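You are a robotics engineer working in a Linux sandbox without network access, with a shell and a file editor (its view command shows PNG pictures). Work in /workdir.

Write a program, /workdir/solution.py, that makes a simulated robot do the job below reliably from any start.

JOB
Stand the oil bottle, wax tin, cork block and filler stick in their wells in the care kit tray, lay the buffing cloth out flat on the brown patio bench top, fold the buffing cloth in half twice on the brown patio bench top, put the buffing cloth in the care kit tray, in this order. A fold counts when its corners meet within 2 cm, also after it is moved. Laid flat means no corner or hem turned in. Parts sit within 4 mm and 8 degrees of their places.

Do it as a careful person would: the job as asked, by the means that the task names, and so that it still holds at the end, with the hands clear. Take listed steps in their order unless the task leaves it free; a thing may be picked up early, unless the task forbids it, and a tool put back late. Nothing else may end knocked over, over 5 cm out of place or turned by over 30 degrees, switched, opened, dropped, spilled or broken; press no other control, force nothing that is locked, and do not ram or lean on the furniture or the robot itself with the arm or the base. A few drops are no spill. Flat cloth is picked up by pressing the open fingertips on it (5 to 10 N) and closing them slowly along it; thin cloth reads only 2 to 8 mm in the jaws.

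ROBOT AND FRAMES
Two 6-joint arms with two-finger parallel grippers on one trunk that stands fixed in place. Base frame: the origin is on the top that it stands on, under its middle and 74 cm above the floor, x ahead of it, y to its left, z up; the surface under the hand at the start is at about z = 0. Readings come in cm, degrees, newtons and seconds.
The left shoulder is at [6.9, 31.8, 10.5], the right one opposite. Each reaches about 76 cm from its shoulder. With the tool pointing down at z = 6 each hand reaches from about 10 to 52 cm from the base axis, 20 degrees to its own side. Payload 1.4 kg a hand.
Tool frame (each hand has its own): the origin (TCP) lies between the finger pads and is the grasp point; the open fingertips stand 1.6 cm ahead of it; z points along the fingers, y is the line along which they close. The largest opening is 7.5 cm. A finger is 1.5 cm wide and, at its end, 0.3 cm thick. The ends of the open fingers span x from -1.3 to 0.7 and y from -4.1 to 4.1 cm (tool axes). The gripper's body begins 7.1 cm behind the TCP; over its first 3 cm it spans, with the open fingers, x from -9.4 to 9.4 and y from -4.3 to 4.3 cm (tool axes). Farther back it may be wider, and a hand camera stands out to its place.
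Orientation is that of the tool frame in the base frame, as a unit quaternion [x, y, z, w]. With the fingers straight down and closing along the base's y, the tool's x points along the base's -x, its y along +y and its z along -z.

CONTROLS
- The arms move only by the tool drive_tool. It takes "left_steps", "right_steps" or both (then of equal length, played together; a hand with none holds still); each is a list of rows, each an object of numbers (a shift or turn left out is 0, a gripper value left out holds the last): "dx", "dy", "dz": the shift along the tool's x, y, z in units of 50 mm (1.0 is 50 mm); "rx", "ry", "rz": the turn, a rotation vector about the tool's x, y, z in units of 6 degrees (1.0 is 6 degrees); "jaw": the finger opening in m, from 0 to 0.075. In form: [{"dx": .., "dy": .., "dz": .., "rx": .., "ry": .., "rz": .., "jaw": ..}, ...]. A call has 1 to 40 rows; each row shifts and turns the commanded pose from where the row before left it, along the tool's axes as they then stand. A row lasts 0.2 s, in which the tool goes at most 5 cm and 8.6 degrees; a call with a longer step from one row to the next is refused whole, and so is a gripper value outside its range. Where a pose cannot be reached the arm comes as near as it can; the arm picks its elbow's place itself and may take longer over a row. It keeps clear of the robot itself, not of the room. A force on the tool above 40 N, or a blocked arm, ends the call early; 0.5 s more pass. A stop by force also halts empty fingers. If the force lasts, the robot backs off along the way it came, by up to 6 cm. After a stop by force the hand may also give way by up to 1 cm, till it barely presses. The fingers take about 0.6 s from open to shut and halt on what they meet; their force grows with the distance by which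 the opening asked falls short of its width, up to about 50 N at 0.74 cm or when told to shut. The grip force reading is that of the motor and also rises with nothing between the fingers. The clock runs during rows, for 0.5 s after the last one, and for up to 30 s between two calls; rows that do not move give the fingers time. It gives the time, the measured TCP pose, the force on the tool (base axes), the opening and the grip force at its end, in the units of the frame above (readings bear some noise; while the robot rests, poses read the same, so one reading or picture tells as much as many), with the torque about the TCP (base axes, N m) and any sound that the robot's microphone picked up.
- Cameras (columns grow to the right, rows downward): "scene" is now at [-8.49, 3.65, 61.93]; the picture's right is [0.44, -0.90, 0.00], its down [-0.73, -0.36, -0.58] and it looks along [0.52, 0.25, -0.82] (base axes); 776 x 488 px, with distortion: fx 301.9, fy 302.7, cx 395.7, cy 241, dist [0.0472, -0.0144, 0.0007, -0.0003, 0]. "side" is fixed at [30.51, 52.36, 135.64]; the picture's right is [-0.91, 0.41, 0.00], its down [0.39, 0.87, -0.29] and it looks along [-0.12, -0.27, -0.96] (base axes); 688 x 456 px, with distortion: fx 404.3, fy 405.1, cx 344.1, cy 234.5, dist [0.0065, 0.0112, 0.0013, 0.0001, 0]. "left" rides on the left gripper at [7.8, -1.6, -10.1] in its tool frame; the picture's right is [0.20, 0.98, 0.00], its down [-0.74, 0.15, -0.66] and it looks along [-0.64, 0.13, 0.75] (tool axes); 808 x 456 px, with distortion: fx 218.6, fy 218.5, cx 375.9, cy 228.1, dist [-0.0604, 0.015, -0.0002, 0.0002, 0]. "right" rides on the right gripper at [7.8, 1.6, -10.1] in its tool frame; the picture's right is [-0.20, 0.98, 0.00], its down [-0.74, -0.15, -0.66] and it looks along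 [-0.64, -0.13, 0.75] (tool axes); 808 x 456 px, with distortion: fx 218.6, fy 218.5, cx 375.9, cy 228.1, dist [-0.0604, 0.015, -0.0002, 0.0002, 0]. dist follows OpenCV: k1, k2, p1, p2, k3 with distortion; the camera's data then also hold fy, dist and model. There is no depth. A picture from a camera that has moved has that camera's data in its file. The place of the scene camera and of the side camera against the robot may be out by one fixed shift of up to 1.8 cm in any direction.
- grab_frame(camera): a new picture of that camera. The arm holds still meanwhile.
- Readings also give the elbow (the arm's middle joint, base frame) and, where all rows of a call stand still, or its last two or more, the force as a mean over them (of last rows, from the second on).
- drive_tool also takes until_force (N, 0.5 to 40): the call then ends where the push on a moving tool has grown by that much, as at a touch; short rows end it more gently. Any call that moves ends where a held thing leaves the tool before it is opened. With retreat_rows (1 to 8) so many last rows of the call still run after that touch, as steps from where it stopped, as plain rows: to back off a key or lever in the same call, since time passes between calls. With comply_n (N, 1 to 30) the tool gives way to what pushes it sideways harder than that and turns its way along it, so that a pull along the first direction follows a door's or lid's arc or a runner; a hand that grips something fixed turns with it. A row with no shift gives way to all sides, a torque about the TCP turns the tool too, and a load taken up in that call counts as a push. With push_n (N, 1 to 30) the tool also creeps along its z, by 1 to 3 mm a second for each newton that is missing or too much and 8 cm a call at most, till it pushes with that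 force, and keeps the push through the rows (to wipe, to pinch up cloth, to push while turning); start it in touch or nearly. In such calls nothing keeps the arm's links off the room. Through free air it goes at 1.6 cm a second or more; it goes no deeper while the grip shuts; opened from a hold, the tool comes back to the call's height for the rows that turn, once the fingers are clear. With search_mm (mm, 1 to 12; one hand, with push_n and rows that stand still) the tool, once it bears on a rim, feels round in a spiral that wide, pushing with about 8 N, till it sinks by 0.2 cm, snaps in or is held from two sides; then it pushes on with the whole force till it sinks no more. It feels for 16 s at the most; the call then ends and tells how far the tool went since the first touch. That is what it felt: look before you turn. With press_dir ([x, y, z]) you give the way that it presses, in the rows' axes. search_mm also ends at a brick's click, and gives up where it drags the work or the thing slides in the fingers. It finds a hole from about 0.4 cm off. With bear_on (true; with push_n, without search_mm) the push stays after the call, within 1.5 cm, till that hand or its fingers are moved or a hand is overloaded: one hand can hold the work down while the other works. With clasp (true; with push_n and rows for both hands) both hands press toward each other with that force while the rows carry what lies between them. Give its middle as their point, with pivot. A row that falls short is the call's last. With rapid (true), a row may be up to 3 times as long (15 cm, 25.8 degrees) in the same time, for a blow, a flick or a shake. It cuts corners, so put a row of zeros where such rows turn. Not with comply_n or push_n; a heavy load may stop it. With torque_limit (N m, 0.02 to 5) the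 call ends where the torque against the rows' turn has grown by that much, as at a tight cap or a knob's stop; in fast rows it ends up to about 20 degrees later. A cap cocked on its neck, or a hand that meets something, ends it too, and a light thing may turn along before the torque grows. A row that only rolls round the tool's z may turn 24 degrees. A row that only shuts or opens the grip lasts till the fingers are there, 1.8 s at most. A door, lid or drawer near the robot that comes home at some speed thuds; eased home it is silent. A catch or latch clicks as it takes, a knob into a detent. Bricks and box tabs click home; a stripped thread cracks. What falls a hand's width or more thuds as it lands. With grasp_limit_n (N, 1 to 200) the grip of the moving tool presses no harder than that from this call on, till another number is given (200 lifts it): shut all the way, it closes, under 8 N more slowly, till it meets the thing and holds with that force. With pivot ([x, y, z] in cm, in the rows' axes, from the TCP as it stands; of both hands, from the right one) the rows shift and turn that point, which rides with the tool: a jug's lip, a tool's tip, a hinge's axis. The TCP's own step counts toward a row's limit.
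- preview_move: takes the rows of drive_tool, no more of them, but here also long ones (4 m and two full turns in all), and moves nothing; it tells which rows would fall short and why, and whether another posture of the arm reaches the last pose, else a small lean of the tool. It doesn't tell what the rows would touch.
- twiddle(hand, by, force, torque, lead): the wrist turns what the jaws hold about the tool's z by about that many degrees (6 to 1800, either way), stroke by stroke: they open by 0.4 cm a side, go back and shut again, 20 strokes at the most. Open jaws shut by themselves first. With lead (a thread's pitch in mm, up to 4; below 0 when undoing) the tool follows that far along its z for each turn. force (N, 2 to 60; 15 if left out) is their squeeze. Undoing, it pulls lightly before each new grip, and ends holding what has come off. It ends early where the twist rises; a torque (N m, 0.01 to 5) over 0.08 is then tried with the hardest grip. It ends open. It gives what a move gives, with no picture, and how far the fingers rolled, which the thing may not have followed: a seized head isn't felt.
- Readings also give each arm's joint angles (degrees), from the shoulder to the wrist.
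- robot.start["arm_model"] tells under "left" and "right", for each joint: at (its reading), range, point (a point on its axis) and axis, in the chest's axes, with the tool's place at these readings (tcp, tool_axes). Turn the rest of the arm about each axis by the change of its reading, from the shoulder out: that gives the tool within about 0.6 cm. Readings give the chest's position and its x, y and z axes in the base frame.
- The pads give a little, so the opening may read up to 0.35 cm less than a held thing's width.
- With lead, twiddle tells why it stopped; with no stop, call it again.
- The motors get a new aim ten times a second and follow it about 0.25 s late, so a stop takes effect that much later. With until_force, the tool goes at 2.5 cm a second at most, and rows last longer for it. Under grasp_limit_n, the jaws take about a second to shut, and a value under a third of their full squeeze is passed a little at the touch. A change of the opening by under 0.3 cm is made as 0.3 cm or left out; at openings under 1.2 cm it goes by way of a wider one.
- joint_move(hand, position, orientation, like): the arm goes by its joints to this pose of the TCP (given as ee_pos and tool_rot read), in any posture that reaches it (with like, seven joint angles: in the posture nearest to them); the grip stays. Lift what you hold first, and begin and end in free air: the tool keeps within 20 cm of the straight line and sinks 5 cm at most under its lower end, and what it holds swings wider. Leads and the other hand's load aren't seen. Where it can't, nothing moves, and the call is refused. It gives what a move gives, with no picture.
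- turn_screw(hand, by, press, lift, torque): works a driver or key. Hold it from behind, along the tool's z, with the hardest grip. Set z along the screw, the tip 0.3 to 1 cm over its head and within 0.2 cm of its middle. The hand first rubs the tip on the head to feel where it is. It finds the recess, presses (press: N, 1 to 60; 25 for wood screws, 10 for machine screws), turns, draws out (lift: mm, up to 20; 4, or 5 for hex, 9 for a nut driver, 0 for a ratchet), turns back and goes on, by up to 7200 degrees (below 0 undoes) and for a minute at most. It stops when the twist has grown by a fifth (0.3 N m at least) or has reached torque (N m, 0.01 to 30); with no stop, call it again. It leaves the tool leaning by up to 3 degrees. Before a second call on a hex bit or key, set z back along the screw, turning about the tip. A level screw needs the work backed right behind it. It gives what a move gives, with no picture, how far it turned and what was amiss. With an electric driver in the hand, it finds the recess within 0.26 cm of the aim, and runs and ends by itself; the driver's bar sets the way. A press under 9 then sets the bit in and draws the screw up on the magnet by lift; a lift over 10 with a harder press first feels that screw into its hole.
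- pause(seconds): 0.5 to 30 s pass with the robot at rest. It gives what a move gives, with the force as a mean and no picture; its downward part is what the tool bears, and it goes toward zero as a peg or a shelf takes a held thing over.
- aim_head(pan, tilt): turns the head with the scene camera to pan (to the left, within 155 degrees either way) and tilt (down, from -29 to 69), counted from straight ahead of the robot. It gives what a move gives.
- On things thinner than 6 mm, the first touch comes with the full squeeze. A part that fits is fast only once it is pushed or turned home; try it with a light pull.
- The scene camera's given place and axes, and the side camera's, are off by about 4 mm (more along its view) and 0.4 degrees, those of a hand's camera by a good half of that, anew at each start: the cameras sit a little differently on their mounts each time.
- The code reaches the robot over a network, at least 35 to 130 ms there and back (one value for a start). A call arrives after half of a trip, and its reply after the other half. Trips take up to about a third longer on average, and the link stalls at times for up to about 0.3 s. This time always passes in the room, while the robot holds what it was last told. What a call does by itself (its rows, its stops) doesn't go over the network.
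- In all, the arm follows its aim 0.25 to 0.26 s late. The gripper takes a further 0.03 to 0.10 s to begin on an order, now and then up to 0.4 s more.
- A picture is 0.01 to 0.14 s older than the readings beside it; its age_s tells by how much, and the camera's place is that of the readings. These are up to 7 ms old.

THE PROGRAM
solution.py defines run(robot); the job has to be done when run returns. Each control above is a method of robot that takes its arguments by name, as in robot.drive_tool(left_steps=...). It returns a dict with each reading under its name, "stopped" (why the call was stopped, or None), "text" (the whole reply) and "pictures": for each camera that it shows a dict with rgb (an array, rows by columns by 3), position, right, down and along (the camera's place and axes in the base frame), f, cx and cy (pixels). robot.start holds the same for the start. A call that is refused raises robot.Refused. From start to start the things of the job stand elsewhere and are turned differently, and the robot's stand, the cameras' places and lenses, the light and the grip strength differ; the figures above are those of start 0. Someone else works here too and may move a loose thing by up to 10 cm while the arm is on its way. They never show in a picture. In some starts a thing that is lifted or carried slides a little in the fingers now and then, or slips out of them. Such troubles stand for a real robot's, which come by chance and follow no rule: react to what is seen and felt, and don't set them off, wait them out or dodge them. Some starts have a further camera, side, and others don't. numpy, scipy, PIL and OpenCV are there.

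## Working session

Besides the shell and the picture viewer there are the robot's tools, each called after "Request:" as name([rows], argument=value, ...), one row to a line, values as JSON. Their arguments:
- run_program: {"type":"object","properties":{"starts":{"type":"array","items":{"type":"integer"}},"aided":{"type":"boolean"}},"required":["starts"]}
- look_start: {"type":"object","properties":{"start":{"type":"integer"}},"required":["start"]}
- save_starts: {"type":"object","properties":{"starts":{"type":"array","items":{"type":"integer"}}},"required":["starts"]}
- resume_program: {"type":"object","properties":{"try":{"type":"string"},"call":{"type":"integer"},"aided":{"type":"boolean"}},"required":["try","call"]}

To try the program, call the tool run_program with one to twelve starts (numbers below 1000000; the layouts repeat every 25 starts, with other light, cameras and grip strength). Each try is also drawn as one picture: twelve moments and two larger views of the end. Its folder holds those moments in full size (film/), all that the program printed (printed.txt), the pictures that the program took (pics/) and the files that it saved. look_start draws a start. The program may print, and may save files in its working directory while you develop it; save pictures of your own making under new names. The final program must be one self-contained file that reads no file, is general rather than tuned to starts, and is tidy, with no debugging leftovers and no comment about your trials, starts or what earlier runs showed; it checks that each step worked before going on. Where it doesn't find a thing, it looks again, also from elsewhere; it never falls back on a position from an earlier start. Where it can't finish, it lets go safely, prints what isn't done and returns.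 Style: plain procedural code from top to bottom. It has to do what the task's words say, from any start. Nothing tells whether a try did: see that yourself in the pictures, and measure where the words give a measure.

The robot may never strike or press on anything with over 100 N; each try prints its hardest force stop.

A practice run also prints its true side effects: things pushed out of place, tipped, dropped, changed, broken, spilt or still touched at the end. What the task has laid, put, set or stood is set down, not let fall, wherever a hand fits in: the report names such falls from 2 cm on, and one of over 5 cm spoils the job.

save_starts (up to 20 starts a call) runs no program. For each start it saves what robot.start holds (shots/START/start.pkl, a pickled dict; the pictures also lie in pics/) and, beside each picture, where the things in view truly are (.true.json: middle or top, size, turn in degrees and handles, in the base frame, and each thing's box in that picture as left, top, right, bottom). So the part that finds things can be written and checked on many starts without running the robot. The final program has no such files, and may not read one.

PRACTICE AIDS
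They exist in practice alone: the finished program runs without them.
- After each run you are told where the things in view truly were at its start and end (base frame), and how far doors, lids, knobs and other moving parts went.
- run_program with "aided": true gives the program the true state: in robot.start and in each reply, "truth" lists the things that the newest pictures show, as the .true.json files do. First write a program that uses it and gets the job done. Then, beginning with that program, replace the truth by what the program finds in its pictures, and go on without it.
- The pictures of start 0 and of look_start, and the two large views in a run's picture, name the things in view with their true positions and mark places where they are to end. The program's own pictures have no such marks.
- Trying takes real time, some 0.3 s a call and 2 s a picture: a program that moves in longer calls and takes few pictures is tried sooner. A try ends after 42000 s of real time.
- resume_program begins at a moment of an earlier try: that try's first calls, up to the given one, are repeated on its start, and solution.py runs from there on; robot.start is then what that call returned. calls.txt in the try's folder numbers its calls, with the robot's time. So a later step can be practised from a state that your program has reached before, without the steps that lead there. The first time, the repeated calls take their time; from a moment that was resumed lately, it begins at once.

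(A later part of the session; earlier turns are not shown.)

```bash
cd /workdir && ls dev | head -100 && cat dev/x_g1.py && cat dev/x_lib.py && wc -l dev/src/*
```

```text
__pycache__
build.py
core.py
data.py
dbg.py
e153a.py
e153b.py
e153c.py
e50.py
e51.py
e52.py
e53.py
e54.py
ed.py
fake.py
kin0.py
lg.sh
lib0.py
list.py
m1.png
m2.png
mont.py
queue.txt
raw.py
show.py
showp.py
src
src_bak_144
src_bak_153
sum.sh
sum2.py
t1.py
t10.py
t100.py
t101.py
t102.py
t103.py
t104.py
t105.py
t106.py
t107.py
t108.py
t109.py
t11.pkl
t11.py
t110.py
t111.py
t112.py
t12.py
t13.py
t14.py
t15.py
t16.py
t17.py
t18.py
t19.py
t2.pkl
t2.py
t20.py
t21.py
t22.py
t23.py
t24.py
t25.py
t26.py
t27.py
t28.py
t29.py
t3.py
t30.py
t31.py
t32.py
t33.py
t34.py
t35.py
t36.py
t37.py
t4.py
t40.py
t41.py
t5.py
t50.py
t51.py
t52.py
t6.py
t60.pkl
t60.py
t61.py
t62.pkl
t62.py
t63.py
t64.py
t65.py
t66.py
t67.py
t68.py
t69.py
t7.py
t70.py
t71.py
import sys; sys.path.insert(0,'/workdir/dev')
from x_lib import *
@guarded
def run(robot,box):
    v=variant(); g=lambda k,d:getattr(v,k,d); job=resume(robot,box,v.run,v.call)
    shape=see_cloth(job); fold,hems,angle=facing_side(shape,125)
    job.hook('fold',shape); C=corners(job); line=wrap(angle-180); X=direction(line+90)
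    o=np.argsort(C[:,:2]@X); o=[*sorted(o[:2],key=lambda k:-C[k,2]),*sorted(o[2:],key=lambda k:C[k,2])]
    def rep(tag,after=None):
        if tag=='hover':
            note(job,job.robot.pause(seconds=.5))
            for h in HANDS: aim_by_cloth(job,h,shape)
        look(job,'scene',tag); C=corners(job)[o]; D=np.linalg.norm(C[:,None]-C,axis=-1)
        log(tag.ljust(8),'A',C[0],'B-A',(C[1]-C[0]).round(1),'C',C[2],'D-C',(C[3]-C[2]).round(1),'MAX',D.max().round(1),'w',[width(job,h) for h in HANDS],'tipR',tip_of(tool(job,'right')).round(1),'' if 'buffing cloth' in job.robot.seen else 'STALE')
        if g('pics',1): look(job,'right',tag)
        return C
    q=four_sides(shape); c=q.corners[np.argsort(q.corners@X)[2:]]; c=c[np.argsort(c@direction(line))]
    a=heading(c[1]-c[0])+90; inL,inR=g('inL',1.7),g('inR',2.1); depth=g('depth',4.6)
    E={'left':(at_height(c[0]+inL*direction(a-90)-.3*direction(a),0),a,g('pL',30)),'right':(at_height(c[1]-inR*direction(a-90)-.3*direction(a),g('zR',.3)),a,g('pR',-30))}
    spots=scoop(job,E,depth,g('thick',.3),g('F',7.),g('op',6.0),rep); rep('shut')
    first=tip_of(spots['left'])[:2]; apart=norm((tip_of(spots['left'])-tip_of(spots['right']))[:2]); line=a-90
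    base={h:attitude(-90,E[h][2]) for h in HANDS}
    def move(stops,step=2.5):
        routes={h:[] for h in HANDS}
        for (point,z,ang,lean,extra),h in itertools.product(stops,HANDS):
            tip=at_height(np.array(point)+(h=='right')*(apart+extra)*direction(ang),z)
            routes[h].append(nearest_pose(job,h,tip,rot(at_height(lean*direction(ang),0))@rot_z(ang+90)@base[h],must_reach(job,h,routes[h][-1]) if routes[h] else job.q[h]))
        follow(job,joint_paths(job,routes,step),apart=-1.5)
    ex=g('ex',.6); e=job.edge+1.5; lane=g('lane',-13); H=g('H',33)
    move([(first,5,line,0,.2)]); rep('lifted')
    move([(first+(-4,0),14,line*.6-36,10,ex),((48,-7),26,-90,45,ex),((54,-6),H,-90,70,ex),((e,-6),H,-90,80,ex)]); note(job,job.robot.pause(seconds=1.5)); rep('hang')
    move([((e,-9),20,-90,65,ex),((e,lane),11,-90,60,ex)]); rep('low')
    xt=g('xt',51); zd=g('zd',9)
    move([((e-5.5,lane),10,-90,55,ex),((e-22,lane),zd,-90,g('ld',30),ex),((xt-17.3-g('back',9),lane),zd,-90,g('ld',30),ex)]); C=rep('in')
    T=C[:2,:2].mean(0); tipR=tip_of(tool(job,'right'))[:2]; u=np.array([1.,0]); 
    def at(s,z,lean,T): return (T+s*u+np.array([0,inR-.3+apart]),z,-90,lean,.3)
    x0=tipR[0]-T[0]
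    move([at(s,z,l,T) for s,z,l in (((x0-17.3)/2,g('top',12.5)-1,15),(-17.3,g('top',12.5),10),(-12,10,5),(-8,6.5,0))],2); C=rep('over')
    T=C[:2,:2].mean(0); s=-depth+g('r',.8)+.3
    move([at(s-1,3.5,0,T),at(s,g('zp',1.3),0,T)],1); rep('placed')
    ops=np.linspace(1.3,g('rel',6.),6); P={h:tool(job,h) for h in HANDS}
    follow(job,{h:[must_reach(job,h,nearest_pose(job,h,tip_of(P[h])+at_height((o_/2-.3)*u,0),P[h][1],job.q[h])) for o_ in ops] for h in HANDS},dict.fromkeys(HANDS,ops),apart=-1.5); rep('opened')
    carry(job,{h:[tip_of(tool(job,h))+(0,s,5),tip_of(tool(job,h))+(0,4*s,9)] for h,s in zip(HANDS,(1,-1))},step=2); rep('off')
    shape=see_cloth(job); job.hook('fold',shape); C=rep('end')
    p=at_height(C[:,:2].mean(0)+(-6,-5),2.5); travel(job,{'right':nearest_pose(job,'right',p,attitude(70,25),job.q['right'])},{'right':7.5}); note(job,job.robot.pause(seconds=.5)); look(job,'right','side')
from dbg import *
def scoop(job,edges,depth=4.6,thick=.3,force=7.,opening=6.0,rep=None,maxlean=12,lim=200,gath=1.3):
    """edges: hand -> (point on the edge (3d), heading the edge faces, pitch)"""
    def pose(h,op,z=.1):
        p,a,pitch=edges[h]; lean=min(maxlean,math.degrees(math.asin(min(1,thick/max(op,.1)))))
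        tip=p+at_height((op/2-depth)*direction(a),z+thick/2)
        return nearest_pose(job,h,tip,rot(at_height(-lean*direction(a-90),0))@attitude(a-90,pitch),job.q[h])
    travel(job,{h:pose(h,opening,4) for h in edges},dict.fromkeys(edges,opening))
    if rep: rep('hover',lambda:None)
    press(job,{h:pose(h,opening,0) for h in edges},dict.fromkeys(edges,force))
    for _ in range(8):
        w=max(width(job,h) for h in edges); ops=np.linspace(w,gath,2+int(max(0,w-gath)/.45))[1:]
        try:
            follow(job,{h:[must_reach(job,h,pose(h,o)) for o in ops] for h in edges},dict.fromkeys(edges,ops),dict.fromkeys(edges,[force]*len(ops))); break
        except Trouble as t: pass
    if rep: rep('gathered',None)
    spots={h:pose(h,.6,0) for h in edges}
    shut_along(job,spots,4.,0,False)
    return spots
    72 dev/src/00_head.py
   247 dev/src/10_geometry.py
    83 dev/src/20_hand.py
   157 dev/src/30_tray.py
   261 dev/src/40_motion.py
   115 dev/src/50_looking.py
   172 dev/src/60_part_sight.py
    91 dev/src/62_parts.py
   223 dev/src/64_stand.py
   147 dev/src/70_cloth.py
   162 dev/src/72_pinch.py
   199 dev/src/74_flatten.py
   236 dev/src/76_fold.py
    19 dev/src/90_run.py
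  2184 total
```

```bash
cd /workdir; cat dev/dbg.py
```

```text
"""dev helpers: truth, logging"""
import os,sys,pickle,time,core
from core import *
np.set_printoptions(precision=2,suppress=True,linewidth=200)
def start_no(): return int(os.getcwd().split('start')[-1])
LOGF=None
def log(*a):
    global LOGF
    if LOGF is None: LOGF=open('log.txt','w')
    print(*a,file=LOGF,flush=True)
class Spy:
    """wraps robot: remembers truth, keeps pictures"""
    def __init__(s,robot): s.r=robot; s.start=robot.start; s.Refused=robot.Refused; s.truth={t['name']:t for t in robot.start.get('truth') or []}; s.n=0; s.pics=[]; s.calls=0; s.t0=time.time(); s.cmd={h:read_pose(robot.start,h) for h in HANDS}; s.moves=[]
    def __getattr__(s,name):
        f=getattr(s.r,name)
        def g(**kw):
            r=f(**kw); s.calls+=1
            if name=='drive_tool':
                for h in HANDS:
                    if h+'_steps' not in kw: continue
                    Q=[]
                    for w in kw[h+'_steps']:
                        s.cmd[h]=compose(s.cmd[h],(5*np.array([w.get(k,0) for k in('dx','dy','dz')]),rot(6*np.array([w.get(k,0) for k in('rx','ry','rz')])))); Q.append(inverse(h,s.cmd[h]))
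                    if r['stopped']: s.cmd[h]=read_pose(r,h)
                    s.moves.append((h,Q,inverse(h,read_pose(r,h)),r['stopped'],s.calls))
            if name=='grab_frame':
                s.n+=1; s.truth.update({t['name']:t for t in r.get('truth') or []}); s.seen=[t['name'] for t in r.get('truth') or []]
            elif r.get('stopped'): log('STOPPED',name,r['stopped'][:170])
            elif name=='drive_tool' and 'out of reach' in r['text']: log('SHORT',[l for l in r['text'].splitlines() if 'out of reach' in l],[np.round(r[h+'_ee_pos']).tolist() for h in HANDS],[np.round(r[h+'_joint angles']).tolist() for h in HANDS])
            return r
        return g
_look=core.look
def look(job,camera,tag=''):
    v=_look(job,camera); v.cam=camera; v.tag=tag; v.truth=dict(job.robot.truth); v.reading={k:x for k,x in job.reading.items() if k not in('pictures','text','truth','arm_model')}; v.arms={h:job.q[h].copy() for h in HANDS}
    w=SimpleNamespace(**vars(v)); os.makedirs('v',exist_ok=True); w.file=f'v/{len(job.robot.pics):03d}.png'; cv2.imwrite(w.file,v.rgb,[cv2.IMWRITE_PNG_COMPRESSION,1]); w.rgb=None; w.hidden=np.packbits(v.hidden); w.call=job.robot.calls
    job.robot.pics.append(w); return v
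core.look=look
def dump(job):
    job.trace=job.hook=None
    pickle.dump((SimpleNamespace(**{k:v for k,v in vars(job).items() if k!='robot'}),job.robot.pics),open('views.pkl','wb'))
def load(run,keep=None):
    job,V=pickle.load(open(f'/workdir/runs/{run}/views.pkl','rb')); V=[v for v in V if not keep or keep(v)]; job.trace=print
    for v in V:
        v.rgb=cv2.imread(f'/workdir/runs/{run}/{v.file}') if hasattr(v,'file') else cv2.imdecode(v.png,1); v.hidden=np.unpackbits(v.hidden)[:v.rgb[:,:,0].size].reshape(v.rgb.shape[:2])>0
    return job,V
def keep(job,name): pickle.dump(SimpleNamespace(**{k:v for k,v in vars(job).items() if k not in('robot','reading','trace','hook')}),open(f'job_{name}.pkl','wb')); log('KEEP',name,'calls',job.robot.calls,'t',job.reading['time'])
def restore(robot,run,name):
    job=pickle.load(open(f'/workdir/runs/{run}/job_{name}.pkl','rb')); job.robot=robot; job.trace=log; job.failed_spots=[]; job.hook=lambda name:cloth(job,'h '+name); note(job,robot.start); job.load=getattr(job,'load',dict.fromkeys(HANDS,np.zeros((0,3)))); return job
def miss(job,hand,pose):
    p,R=tool(job,hand); return p-pose[0],rotvec(R@pose[1].T)
def cloth(job,tag,cam='scene'):
    look(job,cam,tag); return truth_log(job,tag)
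def truth_log(job,tag):
    t=job.robot.truth['buffing cloth']; C=np.array(t['own_corners'])
    log('CLOTH',tag,'' if 'buffing cloth' in job.robot.seen else 'STALE',C.tolist(),t['lies_open'],'t',job.reading['time'],'calls',job.robot.calls)
    return C
def tag(job,name): job.robot.pics[-1].tag=name
def spread(C): return round(max(norm(a[:2]-b[:2]) for a in C for b in C),1)
def wrap_fn(name,after=None,before=None):
    f=getattr(core,name)
    def g(*a,**k):
        if before: before(*a,**k)
        r=f(*a,**k)
        if after: after(r,*a,**k)
        return r
    setattr(core,name,g); globals()[name]=g
def _take(job,shape,spots,**k):
    [v for v in job.robot.pics if v.cam=='scene'][-1].spots=spots
wrap_fn('take',before=_take)
def _pinched(r,job,spots,*a,**k):
    for h,p in spots.items(): log('  pinch',h,tip_of(p)[:2].round(1),'yaw',round(heading(p[1][:,1])-90),'tilt',round(math.degrees(math.acos(-p[1][2,2]))),'off',(tip_of(tool(job,h))-tip_of(p)).round(1),'w',width(job,h))
wrap_fn('pinch',_pinched)
def _pressed(r,job,spots,force,*a,**k):
    log('  press',force,*[((tip_of(tool(job,h))-tip_of(p)).round(1),job.reading[h+'_force']) for h,p in spots.items()])
wrap_fn('press',_pressed)
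def true_parts(job,seated=True):
    for part in PARTS:
        job.places[part.name]=compose(job.tray,(at_height(part.seat,.6),np.eye(3)))

def parts_from_truth(job):
    for part in PARTS:
        for n,t in job.robot.truth.items():
            if n.endswith(part.name): job.places[part.name]=(at_height(t['centre'],t['foot_top_z'][0]),rot_z(t['yaw']+90))
def state(job,name):
    shape=see_cloth(job); t=job.robot.truth['buffing cloth']['lies_open']; tag(job,f'{name} {t} {shape.cover:.2f}'); C=truth_log(job,name)
    if shape.cover>.7 or name[0]!='s':
        q=four_sides(shape); log('  quad',q.corners.round(1).tolist(),'sides',q.sides.round(1),'gaps',q.gaps.round(1)); shape.quad=q
    if name[0]!='s':
        D=np.linalg.norm(C[:,None]-C,axis=-1); log('  pairs',np.sort(D[np.triu_indices(4,1)]).round(1))
    return shape,t
def guarded(f):
    def run(robot):
        import traceback
        box=[]
        try: f(Spy(robot),box)
        except Exception as e: log('FAILED',traceback.format_exc()[-900:])
        finally:
            if box: dump(box[0])
    return run
def end_job(robot,run):
    job=pickle.load(open(f'/workdir/runs/{run}/views.pkl','rb'))[0]; job.robot=robot; job.trace=log; note(job,robot.start); return job
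def corners(job): return np.array(job.robot.truth['buffing cloth']['own_corners'])
def closeup(job,hand,point,tag,yaw=None,z=7):
    yaw=bearing(hand,point) if yaw is None else yaw
    p=at_height(np.array(point[:2])-3*direction(yaw),z)
    travel(job,{hand:nearest_pose(job,hand,p,attitude(yaw,10),job.q[hand])},{hand:7.5}); note(job,job.robot.pause(seconds=.5)); look(job,hand,tag); return truth_log(job,tag)
def dist(job,tag,cam='scene'):
    C=cloth(job,tag,cam); log('  d01 d12 d23 d30 d02 d13',[float(round(norm(C[i]-C[j]),1)) for i,j in ((0,1),(1,2),(2,3),(3,0),(0,2),(1,3))]); return C
def take_at(job,pts,yaws=None):
    spots={h:pinch_pose(job,h,np.array(p[:2]),(yaws or {}).get(h,0)) for h,p in pts.items()}
    travel(job,{h:above(p,4) for h,p in spots.items()},dict.fromkeys(spots,4)); pinch(job,spots); return spots
def rapid(job,hands,offsets):
    rows={}
    for h in hands:
        base=job.command[h]; poses=[base]+[(base[0]+np.array(o[:3],float),rot(np.array(o[3:6] if len(o)>3 else (0,0,0),float))@base[1]) for o in offsets]
        rows[h]=[row_between(a,b) for a,b in zip(poses,poses[1:])]; job.command[h]=poses[-1]
    drive(job,rows,rapid=True)
def jshake(job,hands,dqs):
    rows={}
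    for h in hands:
        q=inverse(h,job.command[h]); poses=[job.command[h]]+[forward(h,q+np.array(d,float)) for d in dqs]
        rows[h]=[row_between(a,b) for a,b in zip(poses,poses[1:])]; job.command[h]=poses[-1]
    t=job.reading['time']; drive(job,rows,rapid=True); log('  shake took',round(job.reading['time']-t,1),len(dqs),[l for l in job.reading['text'].split('\n') if 'reach' in l or 'stop' in l])
def variant():
    import fcntl
    with open('/workdir/dev/queue.txt','r+') as f:
        fcntl.flock(f,fcntl.LOCK_EX); L=f.read().splitlines(); f.seek(0); f.truncate(); f.write('\n'.join(L[1:]))
    log('VARIANT',L[0]); return SimpleNamespace(**eval('dict(%s)'%L[0]))
def flat108(robot,box):
    job=restore(robot,'042_start108','parts'); box.append(job)
    travel(job,{h:above(rest_pose(job,h),1) for h in HANDS})
    return job,state(job,'s5')[0]
def pairs(job,tag,cam='scene',P=((0,1),(3,2))):
    look(job,cam,tag); C=corners(job); log('PAIRS',tag,*[(C[j]-C[i]).round(1) for i,j in P],'z',C[:,2],'tips',*[tip_of(tool(job,h)).round(1) for h in HANDS],'w',[width(job,h) for h in HANDS],'' if 'buffing cloth' in job.robot.seen else 'STALE'); return C
def move_tips(job,routes,axes,step=2.5): carry(job,routes,axes,step)
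def half108(robot,box,run='052_start108'):
    job=end_job(robot,run); box.append(job); job.hook=lambda n:None
    job.command={h:read_pose(robot.start,h) for h in HANDS}
    for k in range(2): travel(job,{h:above(rest_pose(job,h),1-k) for h in HANDS})
    return job,state(job,'f1')[0]
LIMIT=[1200]
def hooks(job):
    job.trace=log; count=itertools.count()
    def hook(name,shape=None):
        if shape is None: look(job,'scene')
        t=job.robot.truth['buffing cloth']; C=np.array(t['own_corners']); D=np.sort(np.linalg.norm(C[:,None]-C,axis=-1)[np.triu_indices(4,1)]).round(1); k=next(count)
        s=f"@{k} {name} call {job.robot.calls} t {job.reading['time']:.0f} open {t['lies_open']}"+('' if 'buffing cloth' in job.robot.seen else ' STALE')
        if shape is not None:
            s+=f' cover {shape.cover:.2f}'
            if name!='flat' or shape.cover>.8: q=four_sides(shape); s+=f' sides {q.sides.round(1)} gaps {q.gaps.round(1)}'+(f' shear {q.shear:.1f}' if shape.cover>.8 else '')
            pickle.dump(SimpleNamespace(**{k:v for k,v in vars(job).items() if k not in('robot','reading','trace','hook')}),open(f'job_{job.robot.calls}.pkl','wb'))
        if name!='flat': s+=f' pairs {D} w {[width(job,h) for h in HANDS]}'
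        if name=='flat' and job.reading['time']>LIMIT[0]: log(s); raise KeyError('time')
        log(s); log('   C',C.tolist()); [v for v in job.robot.pics if v.cam=='scene'][-1].tag=f"{name}{k} {t['lies_open']}"
    job.hook=hook
def resume(robot,box,run,call):
    job=pickle.load(open(f'/workdir/runs/{run}/job_{call}.pkl','rb')); job.robot=robot; job.aim=getattr(job,'aim',dict.fromkeys(HANDS,np.zeros(3))); job.edge=getattr(job,'edge',job.tray[0][0]+29.5); note(job,robot.start); box.append(job); hooks(job); return job
```

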